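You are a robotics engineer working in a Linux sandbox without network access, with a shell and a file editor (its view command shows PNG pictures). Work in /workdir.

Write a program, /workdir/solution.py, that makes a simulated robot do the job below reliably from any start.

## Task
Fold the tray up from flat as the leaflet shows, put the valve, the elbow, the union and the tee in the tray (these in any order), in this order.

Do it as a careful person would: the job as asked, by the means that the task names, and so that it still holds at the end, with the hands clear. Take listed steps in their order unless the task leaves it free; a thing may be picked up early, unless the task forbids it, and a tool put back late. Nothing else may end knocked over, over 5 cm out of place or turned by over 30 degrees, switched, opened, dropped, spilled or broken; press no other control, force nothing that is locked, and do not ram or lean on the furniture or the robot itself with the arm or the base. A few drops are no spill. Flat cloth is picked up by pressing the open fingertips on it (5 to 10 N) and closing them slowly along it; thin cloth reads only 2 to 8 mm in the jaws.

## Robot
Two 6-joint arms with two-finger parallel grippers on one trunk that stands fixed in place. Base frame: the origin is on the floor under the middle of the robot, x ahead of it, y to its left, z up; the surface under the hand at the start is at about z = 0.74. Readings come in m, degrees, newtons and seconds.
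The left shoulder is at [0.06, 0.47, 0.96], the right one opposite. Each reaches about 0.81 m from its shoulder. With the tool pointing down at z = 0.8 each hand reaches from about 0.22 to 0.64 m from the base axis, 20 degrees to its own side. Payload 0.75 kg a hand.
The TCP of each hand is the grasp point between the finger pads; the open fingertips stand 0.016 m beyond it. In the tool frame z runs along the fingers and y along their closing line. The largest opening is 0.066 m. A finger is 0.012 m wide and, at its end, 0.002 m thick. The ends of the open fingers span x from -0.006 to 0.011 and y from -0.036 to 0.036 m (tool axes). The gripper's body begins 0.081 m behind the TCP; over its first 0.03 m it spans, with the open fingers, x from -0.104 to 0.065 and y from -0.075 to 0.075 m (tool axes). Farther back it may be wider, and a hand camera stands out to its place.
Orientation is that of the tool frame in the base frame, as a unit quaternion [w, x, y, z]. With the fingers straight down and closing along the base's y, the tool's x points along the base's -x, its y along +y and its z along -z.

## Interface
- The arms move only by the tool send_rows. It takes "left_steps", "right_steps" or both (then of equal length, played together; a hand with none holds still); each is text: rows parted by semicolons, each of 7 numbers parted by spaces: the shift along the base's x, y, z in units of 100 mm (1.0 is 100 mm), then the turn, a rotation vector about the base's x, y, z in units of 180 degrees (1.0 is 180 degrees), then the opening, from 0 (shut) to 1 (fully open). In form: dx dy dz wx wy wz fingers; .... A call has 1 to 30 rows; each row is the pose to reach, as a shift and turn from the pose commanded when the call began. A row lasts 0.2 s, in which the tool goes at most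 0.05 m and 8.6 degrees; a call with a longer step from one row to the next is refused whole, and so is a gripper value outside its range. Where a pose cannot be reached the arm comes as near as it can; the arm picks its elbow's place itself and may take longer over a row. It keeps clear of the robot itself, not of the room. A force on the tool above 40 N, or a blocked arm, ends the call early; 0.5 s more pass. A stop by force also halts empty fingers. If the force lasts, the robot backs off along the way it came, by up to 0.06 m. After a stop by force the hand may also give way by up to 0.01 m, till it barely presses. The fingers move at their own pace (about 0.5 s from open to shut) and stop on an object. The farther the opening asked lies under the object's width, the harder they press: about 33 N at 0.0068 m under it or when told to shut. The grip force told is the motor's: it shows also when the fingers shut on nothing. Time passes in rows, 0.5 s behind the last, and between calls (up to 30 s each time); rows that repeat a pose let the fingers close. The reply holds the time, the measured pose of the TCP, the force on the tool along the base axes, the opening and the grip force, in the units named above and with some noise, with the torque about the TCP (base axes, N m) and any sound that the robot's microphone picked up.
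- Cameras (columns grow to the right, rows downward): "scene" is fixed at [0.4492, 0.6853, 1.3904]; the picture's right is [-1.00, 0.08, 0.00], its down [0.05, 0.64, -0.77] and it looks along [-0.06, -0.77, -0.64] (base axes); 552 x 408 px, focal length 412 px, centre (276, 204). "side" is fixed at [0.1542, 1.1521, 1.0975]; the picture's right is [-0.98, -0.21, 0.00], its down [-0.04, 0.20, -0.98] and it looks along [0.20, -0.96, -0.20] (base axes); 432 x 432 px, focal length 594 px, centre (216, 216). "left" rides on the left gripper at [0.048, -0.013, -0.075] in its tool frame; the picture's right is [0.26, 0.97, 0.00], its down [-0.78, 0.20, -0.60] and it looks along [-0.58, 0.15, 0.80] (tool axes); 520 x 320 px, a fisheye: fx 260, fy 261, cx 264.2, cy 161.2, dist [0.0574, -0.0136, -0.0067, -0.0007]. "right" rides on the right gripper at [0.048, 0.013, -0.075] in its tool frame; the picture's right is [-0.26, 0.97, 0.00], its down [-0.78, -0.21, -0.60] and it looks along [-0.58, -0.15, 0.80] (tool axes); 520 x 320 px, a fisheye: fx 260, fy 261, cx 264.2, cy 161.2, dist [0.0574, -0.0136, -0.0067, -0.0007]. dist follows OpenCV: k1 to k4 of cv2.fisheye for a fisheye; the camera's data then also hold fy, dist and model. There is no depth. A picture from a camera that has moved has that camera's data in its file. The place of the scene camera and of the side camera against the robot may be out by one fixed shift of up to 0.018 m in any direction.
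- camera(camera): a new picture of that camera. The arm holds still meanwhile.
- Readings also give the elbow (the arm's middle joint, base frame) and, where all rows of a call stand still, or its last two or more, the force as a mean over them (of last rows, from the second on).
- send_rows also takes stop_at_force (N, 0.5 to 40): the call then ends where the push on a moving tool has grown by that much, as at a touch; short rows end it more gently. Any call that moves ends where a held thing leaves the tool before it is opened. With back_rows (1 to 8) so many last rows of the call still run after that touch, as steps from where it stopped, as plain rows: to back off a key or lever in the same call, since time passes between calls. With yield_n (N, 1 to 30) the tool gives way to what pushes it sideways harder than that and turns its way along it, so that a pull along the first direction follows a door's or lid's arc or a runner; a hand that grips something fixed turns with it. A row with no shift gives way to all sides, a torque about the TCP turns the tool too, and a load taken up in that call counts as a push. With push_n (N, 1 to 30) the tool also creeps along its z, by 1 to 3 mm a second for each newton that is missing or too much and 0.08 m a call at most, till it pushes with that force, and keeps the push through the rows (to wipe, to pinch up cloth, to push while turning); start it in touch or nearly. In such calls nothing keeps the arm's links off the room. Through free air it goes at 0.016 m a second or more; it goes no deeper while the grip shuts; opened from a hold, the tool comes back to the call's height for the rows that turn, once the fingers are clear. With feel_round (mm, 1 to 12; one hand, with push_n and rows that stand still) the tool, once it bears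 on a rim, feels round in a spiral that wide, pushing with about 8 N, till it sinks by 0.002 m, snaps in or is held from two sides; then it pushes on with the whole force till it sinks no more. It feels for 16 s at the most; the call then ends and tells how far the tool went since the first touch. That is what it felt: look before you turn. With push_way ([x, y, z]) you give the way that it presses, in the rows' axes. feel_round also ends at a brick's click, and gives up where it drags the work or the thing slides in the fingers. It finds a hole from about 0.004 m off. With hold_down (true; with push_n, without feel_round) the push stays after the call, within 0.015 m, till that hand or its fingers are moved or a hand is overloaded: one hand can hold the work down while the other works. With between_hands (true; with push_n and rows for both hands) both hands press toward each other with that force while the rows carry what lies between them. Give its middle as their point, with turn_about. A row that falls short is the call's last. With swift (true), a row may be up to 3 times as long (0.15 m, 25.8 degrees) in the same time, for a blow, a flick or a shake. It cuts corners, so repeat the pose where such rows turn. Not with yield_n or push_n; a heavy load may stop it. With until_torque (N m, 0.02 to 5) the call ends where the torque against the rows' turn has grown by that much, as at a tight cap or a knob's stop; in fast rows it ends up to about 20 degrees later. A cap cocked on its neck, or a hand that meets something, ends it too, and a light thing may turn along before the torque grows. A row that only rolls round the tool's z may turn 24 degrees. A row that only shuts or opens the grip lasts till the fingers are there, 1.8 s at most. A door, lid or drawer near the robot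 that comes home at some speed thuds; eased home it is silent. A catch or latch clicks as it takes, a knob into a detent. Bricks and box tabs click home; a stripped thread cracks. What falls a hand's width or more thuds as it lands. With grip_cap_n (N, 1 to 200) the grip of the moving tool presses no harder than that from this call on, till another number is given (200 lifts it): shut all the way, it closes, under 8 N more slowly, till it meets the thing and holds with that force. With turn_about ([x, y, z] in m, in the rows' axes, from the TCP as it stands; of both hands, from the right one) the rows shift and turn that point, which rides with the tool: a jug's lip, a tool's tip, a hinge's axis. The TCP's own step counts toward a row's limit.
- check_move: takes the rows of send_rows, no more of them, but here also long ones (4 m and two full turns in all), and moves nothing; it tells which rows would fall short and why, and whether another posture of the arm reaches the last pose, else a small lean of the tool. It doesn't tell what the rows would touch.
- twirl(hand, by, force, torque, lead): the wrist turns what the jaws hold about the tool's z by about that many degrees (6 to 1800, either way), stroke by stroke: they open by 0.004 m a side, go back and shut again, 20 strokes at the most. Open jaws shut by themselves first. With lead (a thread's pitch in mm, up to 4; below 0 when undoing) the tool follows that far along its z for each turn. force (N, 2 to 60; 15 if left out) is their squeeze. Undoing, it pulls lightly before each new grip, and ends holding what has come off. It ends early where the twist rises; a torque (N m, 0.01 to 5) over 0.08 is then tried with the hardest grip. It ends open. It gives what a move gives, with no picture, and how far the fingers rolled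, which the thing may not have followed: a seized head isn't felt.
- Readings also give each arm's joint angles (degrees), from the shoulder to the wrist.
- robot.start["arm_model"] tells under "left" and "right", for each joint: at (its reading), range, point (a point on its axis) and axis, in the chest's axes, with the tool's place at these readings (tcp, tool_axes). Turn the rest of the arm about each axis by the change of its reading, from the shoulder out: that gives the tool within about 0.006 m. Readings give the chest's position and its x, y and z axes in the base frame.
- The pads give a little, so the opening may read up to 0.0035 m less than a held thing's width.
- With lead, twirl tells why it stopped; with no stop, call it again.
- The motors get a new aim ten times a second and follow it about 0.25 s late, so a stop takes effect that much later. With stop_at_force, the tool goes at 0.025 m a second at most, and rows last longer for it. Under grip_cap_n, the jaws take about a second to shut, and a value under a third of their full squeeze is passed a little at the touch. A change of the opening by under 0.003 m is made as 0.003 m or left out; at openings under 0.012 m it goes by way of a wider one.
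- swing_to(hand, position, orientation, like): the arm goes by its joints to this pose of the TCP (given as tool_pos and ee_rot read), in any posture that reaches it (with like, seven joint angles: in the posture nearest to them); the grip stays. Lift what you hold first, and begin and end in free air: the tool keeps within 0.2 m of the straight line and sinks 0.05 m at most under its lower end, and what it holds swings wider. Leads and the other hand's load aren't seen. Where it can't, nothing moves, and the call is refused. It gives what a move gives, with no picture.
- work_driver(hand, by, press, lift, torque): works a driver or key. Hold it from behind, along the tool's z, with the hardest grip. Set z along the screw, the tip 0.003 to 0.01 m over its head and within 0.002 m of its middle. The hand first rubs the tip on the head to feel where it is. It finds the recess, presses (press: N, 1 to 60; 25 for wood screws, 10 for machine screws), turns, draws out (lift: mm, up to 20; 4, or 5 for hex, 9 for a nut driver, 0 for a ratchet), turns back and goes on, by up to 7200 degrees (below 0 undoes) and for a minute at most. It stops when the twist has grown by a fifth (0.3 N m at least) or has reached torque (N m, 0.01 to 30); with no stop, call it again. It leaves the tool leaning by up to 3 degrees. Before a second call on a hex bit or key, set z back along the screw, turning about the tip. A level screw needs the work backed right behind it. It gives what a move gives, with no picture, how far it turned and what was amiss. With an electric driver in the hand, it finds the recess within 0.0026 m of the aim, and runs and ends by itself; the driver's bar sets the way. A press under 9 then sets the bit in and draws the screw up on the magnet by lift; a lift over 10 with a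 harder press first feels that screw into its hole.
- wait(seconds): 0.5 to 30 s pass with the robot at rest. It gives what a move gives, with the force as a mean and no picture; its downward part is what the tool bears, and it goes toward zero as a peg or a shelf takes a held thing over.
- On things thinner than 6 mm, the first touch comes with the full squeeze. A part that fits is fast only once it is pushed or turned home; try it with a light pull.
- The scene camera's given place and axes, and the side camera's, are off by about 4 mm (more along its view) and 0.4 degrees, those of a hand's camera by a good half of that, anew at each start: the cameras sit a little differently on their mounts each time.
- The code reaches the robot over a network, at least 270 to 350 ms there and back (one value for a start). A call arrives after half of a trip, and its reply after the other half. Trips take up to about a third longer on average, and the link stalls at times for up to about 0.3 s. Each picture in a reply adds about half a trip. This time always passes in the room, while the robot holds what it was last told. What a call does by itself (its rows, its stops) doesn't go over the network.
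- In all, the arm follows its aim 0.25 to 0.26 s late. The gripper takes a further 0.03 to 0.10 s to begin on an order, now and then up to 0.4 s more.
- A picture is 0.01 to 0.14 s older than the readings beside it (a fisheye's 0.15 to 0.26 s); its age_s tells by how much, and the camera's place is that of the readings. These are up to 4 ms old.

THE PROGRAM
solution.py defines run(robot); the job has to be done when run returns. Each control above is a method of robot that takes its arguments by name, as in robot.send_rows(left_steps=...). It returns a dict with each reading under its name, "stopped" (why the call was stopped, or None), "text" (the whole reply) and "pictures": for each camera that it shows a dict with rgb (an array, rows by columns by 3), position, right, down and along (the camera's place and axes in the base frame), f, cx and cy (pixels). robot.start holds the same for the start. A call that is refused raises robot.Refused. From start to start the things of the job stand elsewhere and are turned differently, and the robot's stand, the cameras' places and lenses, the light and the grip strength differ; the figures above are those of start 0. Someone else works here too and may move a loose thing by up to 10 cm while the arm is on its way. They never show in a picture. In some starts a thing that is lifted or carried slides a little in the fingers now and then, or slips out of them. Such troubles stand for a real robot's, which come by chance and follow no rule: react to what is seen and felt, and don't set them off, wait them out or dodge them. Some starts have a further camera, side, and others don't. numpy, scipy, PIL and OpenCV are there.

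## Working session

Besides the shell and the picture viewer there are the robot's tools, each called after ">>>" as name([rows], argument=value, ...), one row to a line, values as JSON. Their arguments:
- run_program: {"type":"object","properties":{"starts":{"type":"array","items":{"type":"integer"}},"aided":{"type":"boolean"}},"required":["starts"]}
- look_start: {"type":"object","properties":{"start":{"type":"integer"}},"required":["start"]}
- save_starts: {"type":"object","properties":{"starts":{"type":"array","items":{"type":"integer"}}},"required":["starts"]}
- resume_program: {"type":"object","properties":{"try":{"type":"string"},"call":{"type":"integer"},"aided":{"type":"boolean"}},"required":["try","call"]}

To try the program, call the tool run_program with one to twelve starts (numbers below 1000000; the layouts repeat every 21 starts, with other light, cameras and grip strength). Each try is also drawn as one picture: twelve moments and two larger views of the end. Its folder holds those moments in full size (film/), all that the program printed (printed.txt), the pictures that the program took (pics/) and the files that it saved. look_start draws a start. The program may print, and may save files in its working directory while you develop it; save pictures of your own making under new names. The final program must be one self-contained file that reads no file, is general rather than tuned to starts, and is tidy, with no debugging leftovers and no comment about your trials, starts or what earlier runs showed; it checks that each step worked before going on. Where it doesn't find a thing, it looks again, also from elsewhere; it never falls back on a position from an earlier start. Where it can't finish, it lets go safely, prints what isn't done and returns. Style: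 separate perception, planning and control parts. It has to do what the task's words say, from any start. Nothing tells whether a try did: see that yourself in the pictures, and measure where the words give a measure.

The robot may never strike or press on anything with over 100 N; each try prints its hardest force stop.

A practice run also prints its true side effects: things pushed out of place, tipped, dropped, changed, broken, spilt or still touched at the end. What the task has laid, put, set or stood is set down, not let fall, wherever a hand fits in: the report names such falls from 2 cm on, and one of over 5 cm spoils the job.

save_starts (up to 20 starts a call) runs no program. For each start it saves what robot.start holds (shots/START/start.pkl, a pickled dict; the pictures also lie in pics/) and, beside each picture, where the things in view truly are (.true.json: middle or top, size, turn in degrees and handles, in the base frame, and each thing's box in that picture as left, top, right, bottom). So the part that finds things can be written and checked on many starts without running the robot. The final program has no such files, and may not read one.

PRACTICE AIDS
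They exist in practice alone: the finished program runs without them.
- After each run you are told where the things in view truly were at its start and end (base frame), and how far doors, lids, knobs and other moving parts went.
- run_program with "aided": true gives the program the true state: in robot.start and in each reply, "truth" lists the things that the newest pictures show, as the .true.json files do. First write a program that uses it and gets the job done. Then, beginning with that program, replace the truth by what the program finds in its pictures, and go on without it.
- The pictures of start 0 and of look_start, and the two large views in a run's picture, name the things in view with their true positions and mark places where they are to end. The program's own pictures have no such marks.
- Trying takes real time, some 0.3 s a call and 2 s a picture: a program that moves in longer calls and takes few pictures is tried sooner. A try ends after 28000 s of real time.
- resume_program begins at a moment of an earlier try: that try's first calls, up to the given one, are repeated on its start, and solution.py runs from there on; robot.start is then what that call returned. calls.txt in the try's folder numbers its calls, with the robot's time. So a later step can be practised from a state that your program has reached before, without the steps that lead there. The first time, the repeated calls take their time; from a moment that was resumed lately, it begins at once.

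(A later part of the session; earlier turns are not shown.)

```bash
cd /workdir; cat src/5_job.py; cat harness.py; cat dev.sh; cat sum.py; cat ed.py
```

```text
# ======================================================================================
# The job
# ======================================================================================

MOST_HOLD = 27


class Job:
    def __init__(self, robot):
        self.hands, self.tracker = Hands(robot), Tracker()
        self.table_edge, self.survey_views = None, []
        self.seen, self.latched, self.upset = {}, set(), False

    @property
    def tray(self):
        return self.tracker.tray()

    def until(self, done, attempt, tries, failure):
        """Repeat an attempt, given the number of its try, till a check says that it has worked."""
        for number in range(tries + 1):
            try:
                if self.upset:
                    self.withdraw()
                    self.look(HINGE_GROUPS)
                    self.upset = False
                if done():
                    return
                if number < tries:
                    attempt(number)
            except Trouble as trouble:
                print(f"Setback: {trouble}.")
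                self.upset = True
        raise Trouble(failure)

    def withdraw(self):
        """Loosen the fingers and lift both hands straight off the work."""
        self.hands.start_afresh()
        for hand, arm in self.hands.arm.items():
            if arm.opening > 0.004:
                self.hands.grip(hand, arm.opening + 0.012)
        self.hands.move({hand: [raised(arm.goal, max(0, TABLE + 0.13 - arm.goal.place[2]))]
                         for hand, arm in self.hands.arm.items()}, 0.015)

    # ---------------------------------------------------------------- looking

    def views(self, *cameras):
        views = [self.hands.picture(camera) for camera in cameras]
        for view in views:
            self.tracker.aim(view)
            view.learn_colours()
        return views

    def views_from(self, station):
        self.hands.move(self.hands.routes({hand: survey_pose(end, *station) for hand, end in SIDE.items()}))
        return self.views("left", "right", "scene")

    def fit(self, views, groups):
        for group in groups:
            self.tracker.choose_angles(views, group)
        good = self.tracker.update(views)
        for hand, arm in self.hands.arm.items():
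            arm.offsets = self.tracker.joint_offsets(hand).copy()
        return good

    def find_tray(self, groups=()):
        """Search the whole table for the tray, from one station after another."""
        for station in SURVEY:
            views = self.views_from(station)
            self.tracker.search(views)
            good = self.fit(views, ())
            if self.fit(views, groups) if groups else good:
                return views
        raise Trouble("the tray is not to be seen")

    def look(self, groups=()):
        """See where the tray stands now, and how far the given groups of hinges are bent."""
        for height in (0.17, 0.21, 0.17):
            ways = {hand: lookout(self.tray, end, height) for hand, end in SIDE.items()}
            if not all(self.hands.arm[hand].reaches(way) for hand, way in ways.items()):
                return self.find_tray(groups)
            self.hands.move(self.hands.routes(ways))
            self.tracker.loosen()
            views = self.views("left", "right")
            if self.fit(views, groups):
                return views
            self.find_tray(groups)
        raise Trouble("the tray's shape cannot be made out")

    def sightings(self, views):
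        return [fitting for view in views for fitting in sightings(view, self.tray)]

    def find_fittings(self, views):
        """Find the fittings whose place is not known, in these views or else from one station after another."""
        found = self.sightings(views)
        for station in SURVEY:
            best = identify(found, self.seen)
            if all(kind in self.seen or kind in best and best[kind].score > SURE_SCORE for kind in FITTINGS):
                break
            found += self.sightings(self.views_from(station))
        self.seen = identify(found, self.seen)

    def survey(self):
        self.hands.start_afresh()
        self.survey_views = self.find_tray() + self.views_from(SURVEY[1]) + self.views_from(SURVEY[2])
        self.table_edge = find_table_edge(self.survey_views)
        self.find_fittings(self.survey_views)

    # ---------------------------------------------------------------- folding

    def slide_tray(self, goal):
        paths = {hand: slide_path(arm, self.tray, goal) for hand, arm in self.hands.arm.items()}
        self.hands.reach(self.hands.routes({hand: raised(path[0], 0.015) for hand, path in paths.items()}))
        self.hands.press({hand: path[0] for hand, path in paths.items()})
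        self.hands.move({hand: path + [raised(path[-1], 0), raised(path[-1], 0.02)] for hand, path in paths.items()}, 0.006)
        self.tracker.expect_place([*goal.middle[:2], goal.yaw])
        self.look()

    def place_tray(self, shift=0.012, yaw=4):
        goal = work_place(self.table_edge)
        for _ in range(4):
            if norm(self.tray.middle - goal.middle) > shift or abs(self.tray.yaw - goal.yaw) > yaw:
                self.slide_tray(goal)

    def perform(self, plan, *which):
        """Carry out one fold; the strokes are cut short once both tabs of a flap have clicked."""
        hands = self.hands
        self.place_tray(0.05, 18)
        if not within_reach(hands.arm, plan, self.tray, *which):
            self.place_tray()
        fold = within_reach(hands.arm, plan, self.tray, *which) or plan(self.tray, *which, 1)
        hands.reach(hands.routes({fold.holder: raised(fold.hold, 0.015), fold.worker: fold.ready}))
        light = fold.hold._replace(force=-12 * Z)
        hands.press({fold.holder: light})
        spare = max(0.0, MOST_HOLD - norm(hands.arm[fold.holder].force))
        hands.move({fold.holder: [fold.hold._replace(force=np.maximum(fold.hold.force, light.force - spare * Z))]}, 0.012)
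        for stroke in fold.strokes:
            hands.move({fold.worker: stroke.path}, stroke.step)
            if hands.clicks >= 2:
                break
            if stroke.firm:
                hands.bear_on(fold.worker, stroke.dwell)
            elif stroke.dwell:
                hands.wait(stroke.dwell)
        hands.move({fold.holder: [light], fold.worker: fold.leave or [raised(hands.arm[fold.worker].goal, 0.03)]}, 0.015)
        hands.move({fold.holder: [raised(fold.hold, 0), raised(fold.hold, 0.025)]}, step=0.008)

    def crease_walls(self):
        def flat():
            return [side for side in HAND if self.tray.angle["wall", side] < WALL_STARTED]

        def attempt(number):
            if len(flat()) == 2:
                self.place_tray()
            side = flat()[number % len(flat())]
            self.perform(crease_wall, side)
            self.look([("wall", side)])

        self.until(lambda: not flat(), attempt, 10, "a long wall would not come off the table")

    def raise_wall(self, side):
        def attempt(number):
            self.perform(raise_wall, side, 159 + 4 * number)
            for end in HAND:
                self.tracker.expect_angle(("ear", end, side), -30, 12)
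            self.look([("wall", side), ("ear", 1, side), ("ear", -1, side)])

        self.until(lambda: self.tray.angle["wall", side] > 88, attempt, 4, "a long wall would not stay up")

    def fold_ear(self, end, side):
        def attempt(_):
            self.perform(fold_ear, end, side)
            self.tracker.expect_angle(("ear", end, side), 85, 6)
            self.look([("wall", side), ("ear", end, side)])

        self.until(lambda: self.tray.angle["ear", end, side] > 60, attempt, 4, "an ear would not fold in")

    def fold_end(self, end):
        def attempt(number):
            if self.tray.is_doubled(end):
                plan = press_flap if number % 2 else pinch_flap
            else:
                self.hands.clicks = 0
                plan = (roll_flap if self.tray.angle["outer", end] > 35 else
                        raise_flap if self.tray.flap_height(end) > 0.012 else crease_flap)
            self.perform(plan, end)
            self.look([("flap", end)])

        self.until(lambda: self.tray.is_doubled(end) and self.hands.clicks >= 2, attempt, 14, "an end wall would not latch")
        self.hands.clicks = 0
        self.latched.add(end)

    # ---------------------------------------------------------------- moving the fittings

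    def approach(self, kind, plan):
        """Bring a hand over a fitting, and look from there till both agree. Gives the grasp."""
        for _ in range(6):
            if kind not in self.seen:
                self.find_fittings([])
            if kind not in self.seen:
                raise Trouble(f"the {kind} is not to be seen")
            grasp = plan(self.seen[kind])
            if grasp is None:
                return None
            idle = HAND[-SIDE[grasp.hand]]
            self.hands.move(self.hands.routes({idle: survey_pose(SIDE[idle], *SURVEY[1])}))
            self.hands.reach(self.hands.routes({grasp.hand: hover(grasp.pick)}))
            expected = self.seen.pop(kind)
            fresh = identify([fitting for fitting in self.sightings(self.views(grasp.hand)) if may_be(fitting, expected)], {})
            self.seen = identify(self.seen.values(), fresh)
            again = kind in fresh and plan(fresh[kind])
            if again and again.hand == grasp.hand and is_close(again.pick, grasp.pick):
                return again
        raise Trouble(f"the {kind} is seen in ever new places")

    def set_down(self, hand, way):
        arm, way = self.hands.arm[hand], way._replace(grip=0.0)
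        self.hands.reach({hand: over_to(arm.goal, raised(way, CARRY), CARRY)})
        self.hands.lower(hand, way)
        held = arm.is_holding()
        self.hands.grip(hand, arm.opening + 0.012)
        self.hands.move({hand: [shifted(arm.goal, -0.03 * way.rot[:, 2]), raised(arm.goal, CARRY)]}, 0.015)
        return held

    def transfer(self, kind, grasp):
        """Take a fitting and set it down. Tells whether it stayed in the fingers all the way."""
        hands, hand, arm = self.hands, grasp.hand, self.hands.arm[grasp.hand]
        fitting = self.seen.pop(kind)
        hands.reach({hand: [hover(grasp.pick)]})
        hands.move({hand: [grasp.pick]}, 0.012)
        hands.grip(hand, 0)
        if not arm.is_holding():
            raise Trouble(f"the fingers missed the {kind}")
        try:
            hands.move({hand: [raised(arm.goal, 0.02)]}, 0.01)
            held = self.set_down(hand, grasp.put)
        except Trouble:
            hands.start_afresh()
            self.set_down(hand, grasp.pick)
            raise
        if held:
            self.seen[kind] = set_down_as(fitting, grasp)
        return held

    def move_aside(self, kind):
        def plan(fitting):
            spots = side_spots(fitting, [other for other in self.seen.values() if other.kind != kind], self.tray, self.table_edge)
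            bare = [spot for spot in spots if is_bare(self.survey_views, spot)]
            return aside(self.hands.arm.values(), fitting, bare + [spot for spot in spots if abs(spot[1]) < 0.42])

        self.transfer(kind, self.approach(kind, plan))

    def clear_away(self, kind):
        def is_clear():
            return kind in self.seen and not in_the_way(self.seen[kind].place, self.tray, work_place(self.table_edge))

        self.until(is_clear, lambda _: self.move_aside(kind), 3, f"the {kind} stays in the way")

    def load(self, kind):
        def plan(fitting):
            others = [other for name, other in self.seen.items() if name != kind and self.tray.holds(other.place)]
            return None if self.tray.holds(fitting.place) else into_tray(self.hands.arm.values(), fitting, self.tray, others)

        def attempt(_):
            grasp = self.approach(kind, plan)
            if grasp:
                self.transfer(kind, grasp)
            elif not self.is_loaded(kind):
                self.move_aside(kind)
            self.count_load()

        self.until(lambda: self.is_loaded(kind), attempt, 5, f"the {kind} could not be put into the tray")

    def is_loaded(self, kind):
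        return kind in self.seen and self.tray.holds(self.seen[kind].place)

    def count_load(self):
        """Look into the tray, and forget the place of any fitting that should be there and is not."""
        loaded = [kind for kind in FITTINGS if self.is_loaded(kind)]
        inside = [fitting for fitting in self.sightings(self.look()) if fitting.kind in loaded and self.tray.holds(fitting.place)]
        self.seen = identify(inside, {kind: fitting for kind, fitting in self.seen.items() if kind not in loaded})

    def for_each_fitting(self, step):
        """Do a step with every fitting; one that gives trouble is tried again after the others."""
        for kind in 2 * list(FITTINGS):
            try:
                step(kind)
            except Trouble as trouble:
                print(f"Passing over: {trouble}.")

    # ---------------------------------------------------------------- the whole

    def steps(self):
        return [self.survey, partial(self.for_each_fitting, self.clear_away), self.crease_walls,
                *[partial(self.raise_wall, side) for side in HAND],
                *[partial(self.fold_ear, end, side) for end in HAND for side in HAND],
                *[partial(self.fold_end, end) for end in HAND], partial(self.for_each_fitting, self.load)]

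    def undone(self):
        folded = all(end in self.latched and self.tray.is_doubled(end) for end in HAND)
        return (["the tray is not folded up"] * (not folded)
                + [f"the {kind} is not in the tray" for kind in FITTINGS if not self.is_loaded(kind)])


def run(robot):
    job = Job(robot)
    try:
        for step in job.steps():
            step()
    except (Trouble, robot.Refused) as trouble:
        print(f"Giving up: {trouble}.")
        job.withdraw()
    undone = job.undone()
    print("Not done: " + "; ".join(undone) + "." if undone else "The tray is folded up and holds all four fittings.")
"dev harness: logs calls, saves pictures and checkpoints; not part of the final program"
import sys,os,pickle,traceback,time,numpy as np,cv2
import main as M
np.set_printoptions(precision=4,suppress=True,linewidth=220)
class Proxy:
    def __init__(s,robot,n=0): s.r=robot;s.start=robot.start;s.Refused=robot.Refused;s.n=n;s.truth={};s.seen=[];s.yaw=0;s.t=0;s.tr(robot.start)
    def tr(s,r):
        for t in r.get('truth',[]): s.truth[t['name']]=t
        s.seen=[t['name'] for t in r.get('truth',[])];s.t=r.get('time',getattr(s,'t',0))
    def __getattr__(s,k):
        f=getattr(s.r,k)
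        def g(**kw):
            try: r=f(**kw)
            except s.Refused as e: print('   !! refused',k,str(e)[:200]);raise
            s.n+=1;s.tr(r);s.last=r
            for l in r['text'].split('\n'):
                if l and not l.startswith(('left_','right_','time','chest','left joints','right joints','stops so far')) and k!='camera': print('   !!',s.n,l[:200])
            return r
        return g
    def tray(s):
        "true tray as M.Tray (angles known for seen parts only)"
        T=s.truth
        if 'tray' not in T: return None
        t=T['tray'];yaw=t['yaw']
        for n in('tray front wall','tray back wall'):
            if n in s.seen and t['tilt']<3: ax=T[n]['axis'];yaw=np.degrees(np.arctan2(ax[1],ax[0]))
        ref=getattr(s,'yaw',0);y=(yaw-90-ref+90)%180-90+ref;e=1 if abs((t['yaw']-90-y+180)%360-180)<90 else -1
        tr=M.Tray(*t['centre'][:2],y);E={'right':e,'left':-e};S={'front':e,'back':-e};tr.known=[]
        for n,x in T.items():
            if 'now' not in x: continue
            w=n.split()[1:]
            k=('wall',S[w[0]]) if w[0] in S else ('ear',E[w[0]],S[w[1]]) if w[-1]=='ear' else ('top',E[w[0]]) if w[-1]=='top' else (w[1],E[w[0]])
            tr.angle[k]=x['now']
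            if n in s.seen: tr.known.append(k)
        tr.tilt=t['tilt'];return tr
def fmt(t):
    a=['%.0f'%t.angle[k]+('' if k in getattr(t,'known',M.HINGES) else '?') for k in M.HINGES]
    return '(%.0f %.0f %.1f%s) W %s E %s L %s R %s'%(t.middle[0]*1e3,t.middle[1]*1e3,t.yaw,' t%d'%t.tilt if getattr(t,'tilt',0) else '',' '.join(a[:2]),' '.join(a[2:6]),' '.join(a[6:9]),' '.join(a[9:]))
def overlay(view,tray):
    im=view.rgb.copy();rim=tray.rim()
    for q in view.project(rim.points[rim.plain]): cv2.circle(im,tuple(np.round(q).astype(int)),0,(0,0,255),-1)
    return im
def go(robot,resume=None,at=None,first=0,last=99,verbose=True,extra=None,true_fittings=False):
    sys.stdout=open('log.txt','w',buffering=1);os.makedirs('st',exist_ok=True)
    P=Proxy(robot)
    if resume:
        import glob
        job,P.n,P.truth=pickle.load(open(glob.glob(f'/workdir/runs/{resume}*/st/'+(f'at{at}' if at else f'ck{first}')+'.pkl')[0],'rb'));job.hands.robot=P;P.tr(robot.start)
    else: job=M.Job(P)
    perf=M.Job.perform
    def perf2(self,plan,*which):
        job.hands.robot=None;pickle.dump((job,P.n,P.truth),open(f'st/at{P.n}.pkl','wb'));job.hands.robot=P
        print('-- perform',plan.__name__,which);return perf(self,plan,*which)
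    M.Job.perform=perf2
    move,pic,upd=M.Hands.move,M.Hands.picture,M.Tracker.update
    def move2(self,paths,*a,**kw):
        try: move(self,paths,*a,**kw)
        finally:
          if verbose:
            o=f'[{P.n}]';est=job.tracker.tray()
            for h in paths:
                A=self.arm[h];p,R=A.pose();e=np.array([est.u,est.v,M.Z])@(p-A.goal.place)*1e3
                o+=' %s e=%s/%.1f'%(h[0],np.round(e).astype(int),np.degrees(M.norm(M.turn_vector(R@A.goal.rot.T))))
                o+=' d%.0f'%(A.drop*1e3)
                if M.norm(A.goal.force)>0 or M.norm(e)>8:o+=' F=%s'%np.round(np.array([est.u,est.v,M.Z])@P.last[h+'_wrist_force']).astype(int)
            t=P.tray();print(o,fmt(t) if t else '',*[f'{h[0]}o={self.arm[h].opening*1e3:.0f}' for h in paths])
    def pic2(self,cam):
        v=pic(self,cam);v.n=P.n;pickle.dump(dict(view=v,cam=cam,pic={'rgb':v.rgb},truth=P.truth,seen=P.seen,tray=P.tray(),state=job.tracker.state,cov=job.tracker.cov) if 0 else dict(cam=cam,pic=P.last['pictures'][cam],mount=v.mount,truth=P.truth,seen=P.seen,tray=P.tray(),state=job.tracker.state,cov=job.tracker.cov),open(f'st/pic{P.n}.pkl','wb'));return v
    def upd2(self,views,*a,**kw):
        s0,c0=self.state.copy(),self.cov.copy()
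        g=upd(self,views,*a,**kw);P.yaw=self.tray().yaw;t=P.tray()
        pickle.dump(dict(state=s0,cov=c0,pics=[v.n for v in views],after=self.state.copy(),good=g),open(f'st/fit{P.n}.pkl','wb'))
        for v in views: cv2.imwrite(f'st/ov{v.n}.png',overlay(v,self.tray())[...,::-1])
        print(f'[{P.n}] FIT',g,self.matched,self.visible,fmt(self.tray()),'\n      true',fmt(t) if t else '');return g
    ff=M.identify
    def ff2(found,known):
        r=ff(found,known);o=''
        for k,f in r.items():
            t=P.truth.get(k)
            if k in known or not isinstance(found,list): continue
            sym={'valve':180,'union':1}.get(k,360)
            o+=' %s %.2f (%.0f %.0f)'%(k,f.score,*f.place[:2]*1e3)+(' err %.0f/%.0f%s;'%(M.norm(f.place[:2]-t['centre'][:2])*1e3,(f.yaw-t['yaw']+sym/2)%sym-sym/2,' TILT%d'%t['tilt'] if t['tilt']>10 else '') if t else '')
        if o:print(f'[{P.n}] FIND'+o)
        return r
    M.identify=ff2
    M.Hands.move,M.Hands.picture,M.Tracker.update=move2,pic2,upd2
    try:
        for i,step in enumerate(job.steps()):
            if i<first:continue
            job.hands.robot=None;pickle.dump((job,P.n,P.truth),open(f'st/ck{i}.pkl','wb'));job.hands.robot=P
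            print(f'== step {i} at call {P.n} t={P.t}')
            if i>last:break
            step()
            if i==0:print('table edge',job.table_edge)
        else:
            job.hands.robot=None;pickle.dump((job,P.n,P.truth),open(f'st/ck{i+1}.pkl','wb'));job.hands.robot=P;print(f'== step {i+1} at call {P.n} t={P.t}')
        print('UNDONE',len(job.undone()))
        if extra: extra(job,P)
    except M.Trouble as e: print('GIVEUP',e)
    except Exception: print('CRASH',*traceback.format_exc().split('\n')[-8:],sep='\n')
    finally: M.Hands.move,M.Hands.picture,M.Tracker.update=move,pic,upd;M.identify=ff;M.Job.perform=perf
# usage: ./dev.sh "args of harness.go"
cd /workdir; sh build.sh; cat > solution.py <<EOF
import sys;sys.path.insert(0,'/workdir')
import harness
def run(robot): harness.go(robot,$1)
EOF
import sys,glob,re
"sum.py RUN [lo hi]: compact log; with lo hi all move lines of these calls"
d=glob.glob(f'/workdir/runs/{sys.argv[1]}*')
rng=tuple(map(int,sys.argv[2:4])) if len(sys.argv)>3 else None
for r in sorted(d):
    print('####',r);L=open(r+'/log.txt').read().split('\n');n=0;perf='';prev=''
    for i,l in enumerate(L):
        if 'stops so far' in l: continue
        m=re.match(r'\s*(?:!! |\[)(\d+)',l)
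        if m:n=int(m.group(1))
        if rng:
            if rng[0]<=n<=rng[1]:print(l[:170])
            continue
        if re.match(r'\[\d+\] [lr] e=',l) or l.startswith(('      true','==')):continue
        if l.startswith('-- perform'):perf=l[11:].replace(' ','');continue
        if ' FIT ' in l:
            t=L[i+1].replace('      true','').replace('?','').replace('-0 ','0 ')
            num=lambda s:[float(x) for x in re.findall(r'-?[\d.]+',re.sub(r' t\d+','',s))];e=num(l[l.index('('):]);tt=num(t) if t.strip() else e;names='x y yaw W+ W- E++ E+- E-+ E--'.split()
            bad=[f'{k}={a:.0f}' for k,a,b,tol in zip(names,e,tt,(6,6,3,4,4,20,20,20,20)) if abs(a-b)>tol]
            print(f'[{n}]',perf,'' if 'True' in l else 'NOFIT',t,'EST '+' '.join(bad) if bad else '');perf='';continue
        if ' FIND ' in l:
            l=re.sub(r' \([-0-9 ]*\) err','',l)
            if l==prev:continue
            prev=l
        print(re.sub(r'\(the readings.*|; the commanded.*','',l)[:140])
def sub(f,*pairs):
    f='/workdir/'+f;s=open(f).read()
    for a,b in pairs:
        assert a in s,a
        s=s.replace(a,b)
    open(f,'w').write(s)
def between(f,a,b,new):
    f='/workdir/'+f;s=open(f).read();i=s.index(a);j=s.index(b,i) if b else len(s);open(f,'w').write(s[:i]+new+s[j:])
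```

```bash
cd /workdir; ls runs | tail -12; python3 sum.py 056_start46 | head -40; python3 sum.py 056_start50 | head -50; cat clear.py
```

```text
054_start53
054_start56
054_start57
054_start58
054_start62
055_start44
055_start62
056_start42
056_start46
056_start50
056_start53
056_start62
#### /workdir/runs/056_start46
[6]    (412 150 -14.5) W 0 0 E 0 0 0 0 L 0 0 0 R 0 0 0 EST y=160
[14] FIND union 0.91 9/0; tee 0.83 9/0; elbow 0.80 6/-1; valve 0.70 7/1;
table edge 0.22000000000000008
[18] FIND union 0.96 3/0;
[37] FIND tee 0.92 6/0;
[61]    (407 4 11.0) W 0 0 E 0 0 0 0 L 0 0 0 R 0 0 0 
[67]    (408 -3 14.0) W 0 0 E 0 0 0 0 L 0 0 0 R 0 0 0 
[80] crease_wall(1,)   (418 -1 16.0) W 19 1 E 0 0 0 0 L 0 0 0 R 0 0 -0 
[92] crease_wall(-1,)   (419 0 16.0) W 24 19 E 0 0 0 0 L 0 0 0 R 0 0 -0 
[113] raise_wall(1,159)   (417 0 17.0) W 94 19 E -40 0 -40 0 L 0 0 0 R 0 0 -0 
   !! 118 stopped in row 12 (left hand): the force on the tool passed its limit at 40 N 
Setback: a move ended early (stopped in row 12 (left hand): the force on the tool passed its limit at 40 N 
[125] raise_wall(-1,159) NOFIT  (449 19 24.0) W 93 80 E -40 -6 -40 -6 L 0 0 0 R 0 0 -0 EST x=416 y=6 yaw=16 W+=15 W-=110 E++=15 E+-=85 E-+=-5 E--=85
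[129]    (449 19 24.3) W 93 80 E -40 -6 -40 -6 L 0 0 0 R 0 0 -0 EST W+=-1 E++=10 E+-=85 E-+=-2 E--=85
[129]    (449 19 24.3) W 93 80 E -40 -6 -40 -6 L 0 0 0 R 0 0 -0 EST E--=85
[132]    (449 19 24.0) W 93 80 E -40 -6 -40 -6 L 0 0 0 R 0 0 -0 
   !! 137 stopped in row 13 (left hand): the force on the tool passed its limit at 40 N 
Setback: a move ended early (stopped in row 13 (left hand): the force on the tool passed its limit at 40 N 
[144] raise_wall(-1,163) NOFIT  (472 40 30.0) W 93 86 E -40 -17 -26 -18 L 0 0 0 R 0 0 -0 EST x=449 y=23 yaw=24 W+=5 W-=105 E++=-5 E+-=85 E--=85
[148]    (472 40 29.9) W 93 86 E -40 -17 -26 -18 L 0 0 0 R 0 0 -0 EST W+=5 E++=-3 E+-=85 E--=85
[148]    (472 40 29.9) W 93 86 E -40 -17 -26 -18 L 0 0 0 R 0 0 -0 EST E--=85
[152]    (472 40 29.9) W 93 86 E -40 -17 -26 -18 L 0 0 0 R 0 0 -0 EST E--=85
[152]    (472 40 29.9) W 93 86 E -40 -17 -26 -18 L 0 0 0 R 0 0 -0 EST E--=85
Setback: the right hand cannot reach the tray.
[161] raise_wall(-1,167)   (472 40 29.9) W 93 86 E -40 -17 -26 -18 L 0 0 0 R 0 0 -0 EST E--=85
[161]    (472 40 29.9) W 93 86 E -40 -17 -26 -18 L 0 0 0 R 0 0 -0 EST E--=85
Setback: the right hand cannot reach the tray.
[170] raise_wall(-1,171)   (472 40 29.9) W 93 86 E -40 -17 -26 -18 L 0 0 0 R 0 0 -0 EST E--=85
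[170]    (472 40 29.9) W 93 86 E -40 -17 -26 -18 L 0 0 0 R 0 0 -0 EST E--=85
GIVEUP a long wall would not stay up

#### /workdir/runs/056_start50
[6]    (496 -22 1.7) W 0 0 E 0 0 0 0 L 0 0 0 R 0 0 0 
[14] FIND union 0.88 4/0; tee 0.86 2/-1; valve 0.73 2/1; elbow 0.63 2/0;
table edge 0.27200000000000013
[19] FIND elbow 0.91 0/-3;
[39] FIND tee 0.71 5/-1;
[64]    (436 1 12.0) W 0 0 E 0 0 0 0 L 0 0 0 R 0 0 0 
[70]    (429 2 13.0) W 0 0 E 0 0 0 0 L 0 0 0 R 0 0 -0 
[83] crease_wall(1,)   (435 1 14.0) W 19 1 E 0 0 0 0 L 1 0 0 R 1 0 -0 
[96] crease_wall(-1,)   (436 1 14.0) W 25 21 E 0 0 0 0 L 0 0 0 R 0 0 -0 EST W+=20
[116] raise_wall(1,159)   (433 0 15.0) W 94 21 E -40 0 -40 0 L 0 0 0 R 0 0 -0 
   !! 121 stopped in row 12 (left hand): the force on the tool passed its limit at 40 N 
Setback: a move ended early (stopped in row 12 (left hand): the force on the tool passed its limit at 40 N 
[128] raise_wall(-1,159) NOFIT  (468 18 23.0) W 94 80 E -40 -8 -40 -8 L 0 0 0 R 0 0 -0 EST x=433 y=-1 yaw=15 W+=20 W-=110 E++=5 E+-=85 E-+=5 E--=85
[132]  NOFIT  (468 18 23.0) W 94 80 E -40 -8 -40 -8 L 0 0 0 R 0 0 -0 EST x=435 y=0 yaw=15 W+=20 W-=110 E++=5 E+-=85 E-+=5 E--=85
[132]  NOFIT  (468 18 23.0) W 94 80 E -40 -8 -40 -8 L 0 0 0 R 0 0 -0 EST x=435 y=0 yaw=15 W+=30 W-=110 E++=5 E+-=85 E-+=5 E--=85
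[136]  NOFIT  (468 18 23.0) W 94 80 E -40 -8 -40 -8 L 0 0 0 R 0 0 -0 EST x=450 y=0 yaw=20 W+=30 W-=110 E++=5 E+-=85 E-+=5 E--=85
[136]  NOFIT  (468 18 23.0) W 94 80 E -40 -8 -40 -8 L 0 0 0 R 0 0 -0 EST x=450 y=0 yaw=20 W+=50 W-=105 E++=85 E+-=85 E-+=-5 E--=85
[140]  NOFIT  (468 18 23.0) W 94 80 E -40 -8 -40 -8 L 0 0 0 R 0 0 -0 EST x=450 y=0 yaw=20 W+=50 W-=105 E++=85 E+-=85 E-+=-5 E--=85
[140]  NOFIT  (468 18 23.0) W 94 80 E -40 -8 -40 -8 L 0 0 0 R 0 0 -0 EST x=450 y=0 yaw=20 W+=50 W-=105 E++=-5 E+-=85 E-+=-5 E--=85
[144]    (468 18 23.0) W 94 80 E -40 -8 -40 -8 L 0 0 0 R 0 0 -0 EST x=447 y=-7 W+=45 W-=109 E++=-10 E+-=85 E-+=-6 E--=85
[144]    (468 18 23.0) W 94 80 E -40 -8 -40 -8 L 0 0 0 R 0 0 -0 EST x=443 y=-10 W+=39 W-=114 E++=85 E+-=85 E-+=-5 E--=85
[147]  NOFIT  (468 18 23.0) W 94 80 E -40 -8 -40 -8 L 0 0 0 R 0 0 -0 EST x=443 y=-10 W+=0 W-=110 E++=-5 E+-=85 E-+=-15 E--=85
[151]  NOFIT  (468 18 23.0) W 94 80 E -40 -8 -40 -8 L 0 0 0 R 0 0 -0 EST x=450 y=0 yaw=18 W+=0 W-=110 E++=-5 E+-=85 E-+=-15 E--=85
[151]    (468 18 23.0) W 94 80 E -40 -8 -40 -8 L 0 0 0 R 0 0 -0 EST W+=73 E++=7 E-+=1 E--=85
[154]    (468 18 23.0) W 94 80 E -40 -8 -40 -8 L 0 0 0 R 0 0 -0 
[177] raise_wall(-1,163)   (470 20 24.0) W 93 96 E -40 -45 -40 -45 L 1 0 0 R 0 0 -0 
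[186] fold_ear(1,1)   (434 4 20.0) W 93 95 E -40 -45 -40 -45 L 0 0 0 R 0 0 -0 
[194]    (428 3 20.0) W 93 95 E -40 -45 -40 -45 L 0 0 0 R 0 0 -0 
[201]    (425 3 19.0) W 93 95 E -40 -45 -40 -45 L 0 0 0 R 0 0 -0 
[214]    (428 3 21.0) W 85 95 E 76 -45 -40 -45 L 0 0 0 R 0 0 -0 
[224] fold_ear(1,-1)   (447 -17 8.0) W 85 92 E 76 5 -40 -45 L 0 1 0 R 0 0 -0 EST E+-=85
[235] fold_ear(-1,1)   (448 -17 8.0) W 86 92 E 76 5 80 -45 L 0 1 0 R 0 0 -0 EST E+-=85
[246] fold_ear(-1,-1)   (449 -18 8.0) W 86 85 E 76 5 80 83 L 0 1 0 R 0 0 -0 EST E+-=85
[258] crease_flap(1,)   (451 -18 8.0) W 86 85 E 76 5 80 82 L 0 0 0 R 0 0 -0 EST E+-=86
[270] crease_flap(1,)   (451 -20 8.0) W 86 85 E 76 5 80 82 L 0 11 10 R 0 0 -0 EST E+-=86
[282] raise_flap(1,) NOFIT  (458 -24 6.0) W 81 53 E 78 57 80 82 L 45 13 16 R 1 0 -0 EST x=449 W+=87 W-=85 E+-=86
[286]  NOFIT  (458 -24 6.0) W 81 53 E 78 57 80 82 L 45 13 16 R 1 0 -0 EST x=450 W+=87 W-=85 E+-=86
[286]  NOFIT  (458 -24 6.0) W 81 53 E 78 57 80 82 L 45 13 16 R 1 0 -0 EST x=450 W+=87 W-=85 E+-=86
[290]    (458 -24 6.0) W 81 53 E 78 57 80 82 L 45 13 16 R 1 0 -0 EST W+=87 W-=85 E+-=86
[290]    (458 -24 6.0) W 81 53 E 78 57 80 82 L 45 13 16 R 1 0 -0 EST W+=87 W-=85 E+-=86
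[293]    (458 -24 6.0) W 81 53 E 78 57 80 82 L 45 13 16 R 1 0 -0 EST W-=85 E+-=86
[316] roll_flap(1,)   (458 -24 6.0) W 75 64 E 102 101 80 82 L 59 54 126 R 0 0 -0 EST W+=80 W-=85
[339] roll_flap(1,)   (457 -25 7.0) W 79 64 E 97 96 80 82 L 59 53 127 R 0 0 -0 EST W-=84
[360] roll_flap(1,)   (457 -23 7.0) W 80 65 E 101 98 80 82 L 59 53 126 R 0 0 -0 EST W-=73
[381] roll_flap(1,)   (459 -22 7.0) W 79 66 E 99 98 80 82 L 59 53 126 R 1 0 -0 
[402] roll_flap(1,)   (460 -21 7.0) W 79 66 E 98 96 80 82 L 59 53 127 R 1 0 -0 
[425] roll_flap(1,)   (460 -20 8.0) W 80 67 E 99 97 80 82 L 59 53 127 R 0 0 -0 
[446] roll_flap(1,)   (461 -19 8.0) W 80 67 E 99 98 80 82 L 59 53 127 R 0 0 -0 
[467] roll_flap(1,)   (462 -18 8.0) W 80 67 E 96 95 80 82 L 59 53 127 R 1 0 -0 
import numpy as np,itertools
from scipy.spatial import cKDTree
import main as M
def box(x,y,z,s=0.005):
    g=[np.linspace(a,b,max(2,int((b-a)/s)+1)) for a,b in(x,y,z)]
    P=np.stack(np.meshgrid(*g),-1).reshape(-1,3)
    on=np.zeros(len(P),bool)
    for k in range(3):on|=(P[:,k]==g[k][0])|(P[:,k]==g[k][-1])
    return P[on]
def parts(grip):
    o=grip*0.033;F=[]
    for d in np.arange(0,0.091,0.005):
        k=min(d,0.065)
        for sgn in(1,-1):
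            F.append(box((-0.006-0.34*k,0.006+0.43*k),sorted((sgn*o,sgn*(o+0.002+0.4*k))),(0.016-d,0.016-d+1e-4)))
    return dict(finger=np.vstack(F),bar=box((-0.022,0.046),(-0.075,0.075),(-0.105,-0.074)),dummy=np.vstack([box((-0.104,-0.06),(-0.024,0.024),(-0.111,-0.081)),box((-0.12,-0.02),(-0.024,0.024),(-0.15,-0.105))]),
       body=box((-0.035,0.035),(-0.04,0.04),(-0.22,-0.105)),cam=box((0.035,0.065),(-0.03,0.03),(-0.105,-0.07)))
def world(w): return {k:w.place+p@w.rot.T for k,p in parts(w.grip).items()}
def clearance(fold):
    H={k:cKDTree(p) for k,p in world(fold.hold).items()};best=(9,)
    ways=[fold.ready]+[w for s in fold.strokes for w in s.path]+list(fold.leave)
    for i,w in enumerate(ways):
        for k,p in world(w).items():
            for hk,t in H.items():
                d=t.query(p)[0].min()
                if d<best[0]:best=(d,i,len(ways),'worker '+k,'holder '+hk)
    return best
if __name__=='__main__':
    def T(**a):
        t=M.Tray(0.42,0,15)
        for k in t.angle:t.angle[k]=a.get(k[0],0)
        return t
    for ease in(0,1):
      for name,t,whiches in(('crease_wall',T(),[(1,),(-1,)]),('raise_wall',T(wall=20),[(1,160),(-1,160)]),('fold_ear',T(wall=90,ear=-39),[(1,1),(1,-1)]),('crease_flap',T(wall=85,ear=85),[(1,)]),('raise_flap',T(wall=85,top=20),[(1,)]),('roll_flap',T(wall=85,outer=50),[(1,),(-1,)]),('press_flap',T(),[(1,)])):
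        for w in whiches:
            c=clearance(getattr(M,name)(t,*w,ease));print(name,w,ease,round(c[0]*1e3),c[1:])
```

```bash
cd /workdir; python3 sum.py 056_start46 93 125 | cut -c1-170; echo; python3 sum.py 056_start50 154 224 | cut -c1-170 | grep -v "^\[1[6-9].\] [lr] e=.* r e=" | head -80
```

```text
#### /workdir/runs/056_start46
[93] r e=[ 3  1 -2]/0.6 d5 l e=[ 2 -1 -2]/0.2 d6 (419 0 15.7) W 24 19 E -0 0? -0 0 L 0 0 -0? R 0 0 -0 ro=0 lo=66
[94] r e=[ 1  0 -3]/0.2 d5 (419 0 15.7) W 24 19 E -0 0? -0 0 L 0 0 -0? R 0 0 -0 ro=0
[95] r e=[ 1 -1 -1]/0.4 d5 F=[ 4  3 14] (419 0 15.7) W 24 19 E -0 0? -0 0 L 0 0 -0? R 0 0 -0 ro=0
[96] r e=[ 1 -1 -1]/0.4 d4 F=[ 1  0 27] (419 0 15.7) W 24 19 E -0 0? -0 0 L 0 0 -0? R 0 0 -0 ro=0
[97] l e=[ 1 -2 -6]/0.9 d6 F=[-4  8 -4] (419 0 15.7) W 76 19 E -0 0? -0 0 L 0 0 -0 R 0 0 -0? lo=66
[98] l e=[ 4 13  5]/1.5 d6 F=[ 4  6 19] (417 0 16.8) W 142 19 E -14 -0 -14 0 L 0 0 -0? R 0 0 -0? lo=66
[99] l e=[ 5 11  2]/1.2 d6 F=[-2  9 20] (417 0 16.8) W 147 19 E -27 -0 -27 0 L 0 0 -0? R 0 0 -0? lo=66
[101] l e=[ 4  7 -5]/0.9 d6 F=[-2  9 10] (417 0 16.8) W 159 19 E -73 -0 -73 0 L 0 0 -0? R 0 0 -0? lo=66
[103] l e=[ 5  7 -4]/0.9 d6 F=[1 8 5] (417 0 16.8) W 158 19 E -71 -0 -71 0 L 0 0 -0? R 0 0 -0? lo=66
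[105] l e=[ 4  7 -3]/0.7 d6 F=[-1  7  5] (417 0 16.8) W 158 19 E -69 -0 -69 0 L 0 0 -0? R 0 0 -0? lo=66
[107] l e=[ 5  7 -3]/0.6 d6 F=[0 5 4] (417 0 16.8) W 157 19 E -68 -0 -68 0 L 0 0 -0? R 0 0 -0? lo=66
[109] r e=[ 2 -2  0]/0.4 d4 F=[-2 -3  9] l e=[1 0 0]/0.2 d6 (417 0 16.8) W 94 19 E -40 -0? -40 0 L 0 0 -0? R 0 0 -0 ro=0 lo=66
[110] r e=[ 1 -1 -2]/0.5 d4 (417 0 16.8) W 94 19 E -40 -0? -40 0 L 0 0 -0? R 0 0 -0 ro=0
[111] l e=[3 1 0]/0.3 d6 r e=[-2  0  1]/0.3 d4 (417 0 17.0) W 94? 19? E -40 -0 -40 0 L 0 0 -0 R 0 0 -0 lo=66 ro=66
[113] FIT True 293 287 (416 6 16.2) W 94 17 E -40 -0 -41 0 L 0 0 0 R -0 -0 -0 
      true (417 0 17.0) W 94? 19? E -40 -0 -40 0 L 0 0 -0 R 0 0 -0
== step 4 at call 113 t=268.7
-- perform raise_wall (-1, 159)
[114] l e=[0 1 1]/0.4 d6 r e=[-1  1  0]/0.3 d4 (417 0 16.8) W 94 19 E -40 -0 -40? 0 L 0 0 -0 R 0 0 -0? lo=0 ro=66
[115] l e=[ 2  0 -2]/0.5 d6 F=[ 1 -1 18] (417 0 16.8) W 94 19 E -40 -0 -40? 0 L 0 0 -0 R 0 0 -0? lo=0
[116] l e=[ 2  1 -1]/0.5 d4 F=[ 4  2 30] (417 0 16.8) W 94 19 E -40 -0 -40? 0 L 0 0 -0 R 0 0 -0? lo=0
[117] r e=[ 0  0 -1]/0.5 d4 F=[ 0 -6 -2] (418 1 16.8) W 94 76 E -40 -0 -40? 0 L 0 0 -0 R 0 0 -0? ro=66
   !! 118 stopped in row 12 (left hand): the force on the tool passed its limit at 40 N (the readings are from after the stop); the commanded pose is now the measured one
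[118] r e=[  2 -10   6]/1.8 d4 F=[-1  0  5] (419 3 18.1) W 93 143 E -40 -20 -40 -20 L 0 0 -0? R 0 0 -0? ro=66
Setback: a move ended early (stopped in row 12 (left hand): the force on the tool passed its limit at 40 N (the readings are from after the stop); the commanded pose is n
[121] r e=[0 0 1]/0.3 d4 (420 3 18.1) W 93 141 E -40 -12 -40 -12 L 0 0 -0? R 0 0 -0? ro=66
[122] l e=[ 1  0 -1]/0.4 d4 r e=[1 0 0]/0.5 d4 (449 19 24.3) W 93 80 E -40 -6 -40 -6 L -0 0 -0? R -0 0 -0? lo=0 ro=66
[123] l e=[2 1 0]/0.3 d4 r e=[-1  2  2]/0.3 d4 (449 19 24.0) W 93? 80? E -40 -6 -40 -6 L -0 0 -0 R -0 0 -0 lo=66 ro=66
[125] FIT False 229 337 (416 6 16.2) W 15 110 E 15 85 -5 85 L 0 0 0 R 0 16 16 
      true (449 19 24.0) W 93? 80? E -40 -6 -40 -6 L -0 0 -0 R -0 0 -0

#### /workdir/runs/056_start50
[154] FIT True 319 313 (467 16 22.6) W 94 81 E -40 -9 -41 -9 L 1 -1 -1 R 1 -1 -1 
      true (468 18 23.0) W 94? 80? E -40 -8 -40 -8 L 0 0 -0 R -0 0 -0
-- perform raise_wall (-1, 163)
[155] l e=[ 0 -5  0]/0.7 d4 r e=[-2  0  3]/0.3 d1 (468 18 23.0) W 94 80 E -40 -8 -40? -8 L 0 0 -0 R -0 0 -0? lo=0 ro=66
[156] l e=[-2  2  2]/0.5 d4 r e=[0 3 1]/0.4 d1 (468 18 23.0) W 94 80 E -40 -8 -40? -8 L 0 0 -0 R -0 0 -0? lo=0 ro=66
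[157] l e=[ 2  0 -2]/0.4 d4 r e=[ 0  0 -2]/0.1 d1 (468 18 23.0) W 94 80 E -40 -8 -40? -8 L 0 0 -0 R -0 0 -0? lo=0 ro=66
[158] l e=[-2  3  1]/0.4 d4 (468 18 23.0) W 94 80 E -40 -8 -40? -8 L 0 0 -0 R -0 0 -0? lo=0
[159] l e=[-2  2 -2]/0.6 d4 F=[-3  2 15] (468 18 23.0) W 94 80 E -40 -8 -40? -8 L 0 0 -0 R 0 0 -0? lo=0
[160] l e=[-2  2  0]/0.7 d3 F=[-6  2 21] (468 18 23.0) W 94 79 E -40 -8 -40? -8 L 0 0 -0 R 0 0 -0? lo=0
[161] r e=[-3  6  1]/0.7 d1 F=[ 0 -5  0] (468 18 23.0) W 94 79 E -40 -8 -40 -8 L 0 0 -0? R 0 0 -0? ro=66
[162] r e=[-2 -1  6]/1.4 d1 F=[ -6 -16  24] (470 20 23.7) W 93 152 E -40 -45 -40 -45 L 1 0 -0? R 0 0 -0? ro=66
[163] r e=[-3  1  0]/1.3 d1 F=[ 0 -2 22] (470 20 23.7) W 93 161 E -40 -77 -40 -77 L 1 0 -0? R 0 0 -0? ro=66
[165] r e=[-3  1  0]/1.4 d1 F=[-1 -2 21] (470 20 23.7) W 93 161 E -40 -78 -40 -78 L 1 0 -0? R 0 0 -0? ro=66
[167] r e=[-3  1  0]/1.5 d1 F=[-2 -7 19] (470 20 23.7) W 93 161 E -40 -78 -40 -78 L 1 0 -0? R 0 0 -0? ro=66
[169] r e=[-3  1  0]/1.6 d1 F=[-1 -2 19] (470 20 23.7) W 93 161 E -40 -78 -40 -78 L 1 0 -0? R 0 0 -0? ro=66
[171] r e=[-3  1  0]/1.7 d1 F=[ 0 -2 17] (470 20 23.7) W 93 161 E -40 -78 -40 -78 L 1 0 -0? R 0 0 -0? ro=66
[174] l e=[ 1  0 -4]/0.3 d3 (470 20 23.7) W 93 96 E -40 -45 -40? -45 L 1 0 -0 R 0 0 -0? lo=0
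[177] FIT True 322 318 (469 17 23.3) W 94 97 E -40 -45 -41 -45 L 2 -2 -1 R 2 -2 -1 
      true (470 20 24.0) W 93? 96? E -40 -45 -40 -45 L 1 0 -0 R 0 0 -0
== step 5 at call 177 t=399.9
-- perform fold_ear (1, 1)
[179] r e=[-1 -2 -6]/0.6 d1 (470 20 23.7) W 93 96 E -40 -45 -40 -45 L 1 0 -0? R 0 0 -0? ro=0
[181] l e=[ 0 -1 -2]/0.3 d3 (470 20 23.7) W 93 96 E -40 -45 -40 -45 L 1 0 -0? R 0 0 -0? lo=0
[186] FIT True 332 338 (432 1 19.3) W 93 96 E -40 -45 -40 -45 L 2 -3 -1 R 2 -3 -1 
      true (434 4 20.0) W 93? 95? E -40 -45 -40 -45 L 0 0 -0 R 0 0 -0
[188] r e=[-3  2  0]/0.7 d1 (434 4 19.9) W 93 95 E -40 -45 -40 -45 L 0 0 -0? R 0 0 -0? ro=0
[189] r e=[0 1 1]/0.3 d1 (434 4 19.9) W 93 95 E -40 -45 -40 -45 L 0 0 -0? R 0 0 -0? ro=0
[194] FIT True 321 337 (426 0 19.1) W 94 96 E -40 -45 -40 -45 L 2 -3 -1 R 2 -3 -1 
      true (428 3 20.0) W 93? 95? E -40 -45 -40 -45 L 0 0 -0 R 0 0 -0
[196] l e=[ 1  1 -3]/0.3 d3 (428 3 19.9) W 93 95 E -40 -45 -40 -45 L 0 0 -0? R 0 0 -0? lo=0
[201] FIT True 320 333 (424 1 18.9) W 94 96 E -40 -45 -40 -45 L 2 -4 -1 R 2 -4 -0 
      true (425 3 19.0) W 93? 95? E -40 -45 -40 -45 L 0 0 -0 R 0 0 -0
[202] r e=[4 1 3]/0.8 d1 l e=[-1 -3  2]/0.6 d3 (426 3 19.9) W 89 95 E -40 -45? -40 -45 L 0 0 -0 R 0 0 -0? ro=0 lo=0
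[203] r e=[-2  0 -2]/0.7 d1 l e=[0 2 1]/0.3 d3 (426 3 19.9) W 88 95 E -40 -45? -40 -45 L 0 0 -0 R 0 0 -0? ro=0 lo=0
[204] r e=[-1 -1 -3]/0.4 d1 (426 3 19.9) W 88 95 E -40 -45? -40 -45 L 0 0 -0 R 0 0 -0? ro=0
[205] r e=[0 2 2]/0.7 d1 l e=[ 2  1 -3]/0.1 d3 (427 3 19.9) W 88 95 E -40 -45? -40 -45 L 0 0 -0 R 0 0 -0? ro=0 lo=0
[206] r e=[0 3 0]/1.0 d1 F=[ 3  5 15] (429 3 20.4) W 86 95 E -40 -45? -40 -45 L 0 0 -0 R 0 0 -0? ro=0
[207] r e=[0 3 0]/0.9 d1 F=[ 2  4 19] (429 3 20.4) W 86 95 E -40 -45? -40 -45 L 0 0 -0 R 0 0 -0? ro=0
[208] l e=[-4 -2  2]/0.6 d3 F=[ 3 -1  1] (429 3 20.4) W 87 95 E 127 -45 -40 -45? L 0 0 -0 R 0 0 -0? lo=0
[210] r e=[-1  2  0]/0.9 d1 F=[2 5 7] l e=[-1  1  1]/0.3 d3 (429 3 20.4) W 85 95 E 76 -45 -40 -45? L 0 0 -0 R 0 0 -0? ro=0 lo=0
[211] r e=[-2  0 -3]/0.2 d1 (428 3 20.4) W 85 95 E 76 -45 -40 -45? L 0 0 -0 R 0 0 -0? ro=0
[212] l e=[-2  2  3]/0.7 d3 r e=[-1  2  0]/0.4 d1 (428 3 21.0) W 85? 95? E 76 -45 -40 -45 L 0 0 -0 R 0 0 -0 lo=66 ro=66
[214] FIT True 299 305 (426 0 20.0) W 85 95 E 84 -46 -40 -45 L 3 -4 -1 R 2 -4 -0 
      true (428 3 21.0) W 85? 95? E 76 -45 -40 -45 L 0 0 -0 R 0 0 -0
== step 6 at call 214 t=496.9
-- perform fold_ear (1, -1)
[215] r e=[1 2 0]/0.6 d1 l e=[ 1  0 -1]/0.4 d3 (428 3 20.4) W 85 95 E 76 -45 -40? -45 L 0 0 -0 R 0 0 -0? ro=0 lo=0
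[216] r e=[0 0 0]/0.4 d1 F=[-2 -1 18] (428 3 20.4) W 85 94 E 76 -45 -40? -45 L 0 0 -0 R 0 0 -0? ro=0
[217] r e=[0 0 0]/0.3 d1 F=[-1  0 21] (428 3 20.4) W 85 94 E 76 -45 -40? -45 L 0 0 -0 R 0 0 -0? ro=0
[218] l e=[12  8  0]/1.7 d3 F=[28 -4 17] (456 -22 9.7) W 85 95 E 76 25 -40? -45 L -0 0 -0 R 0 0 -0? lo=0
[220] r e=[-5  3  1]/0.7 d1 F=[-2  2  5] l e=[0 1 0]/0.5 d3 (449 -17 8.6) W 85 93 E 76 5 -40? -45 L 0 1 -0 R 0 0 -0? ro=0 lo=0
[221] r e=[ 0  2 -1]/0.5 d1 (447 -17 8.0) W 85 92 E 76 5 -40? -45 L 0 1 -0 R 0 0 -0? ro=0
[222] l e=[-2  2  3]/0.6 d3 r e=[-2  2  0]/0.5 d1 (447 -17 8.0) W 85? 92? E 76 5 -40 -45 L 0 1 -0 R 0 0 -0 lo=66 ro=66
[224] FIT True 330 317 (445 -20 7.8) W 85 92 E 84 85 -40 -45 L 3 -5 -1 R 2 -4 0 
      true (447 -17 8.0) W 85? 92? E 76 5 -40 -45 L 0 1 -0 R 0 0 -0
== step 7 at call 224 t=531.9
-- perform fold_ear (-1, 1)
```

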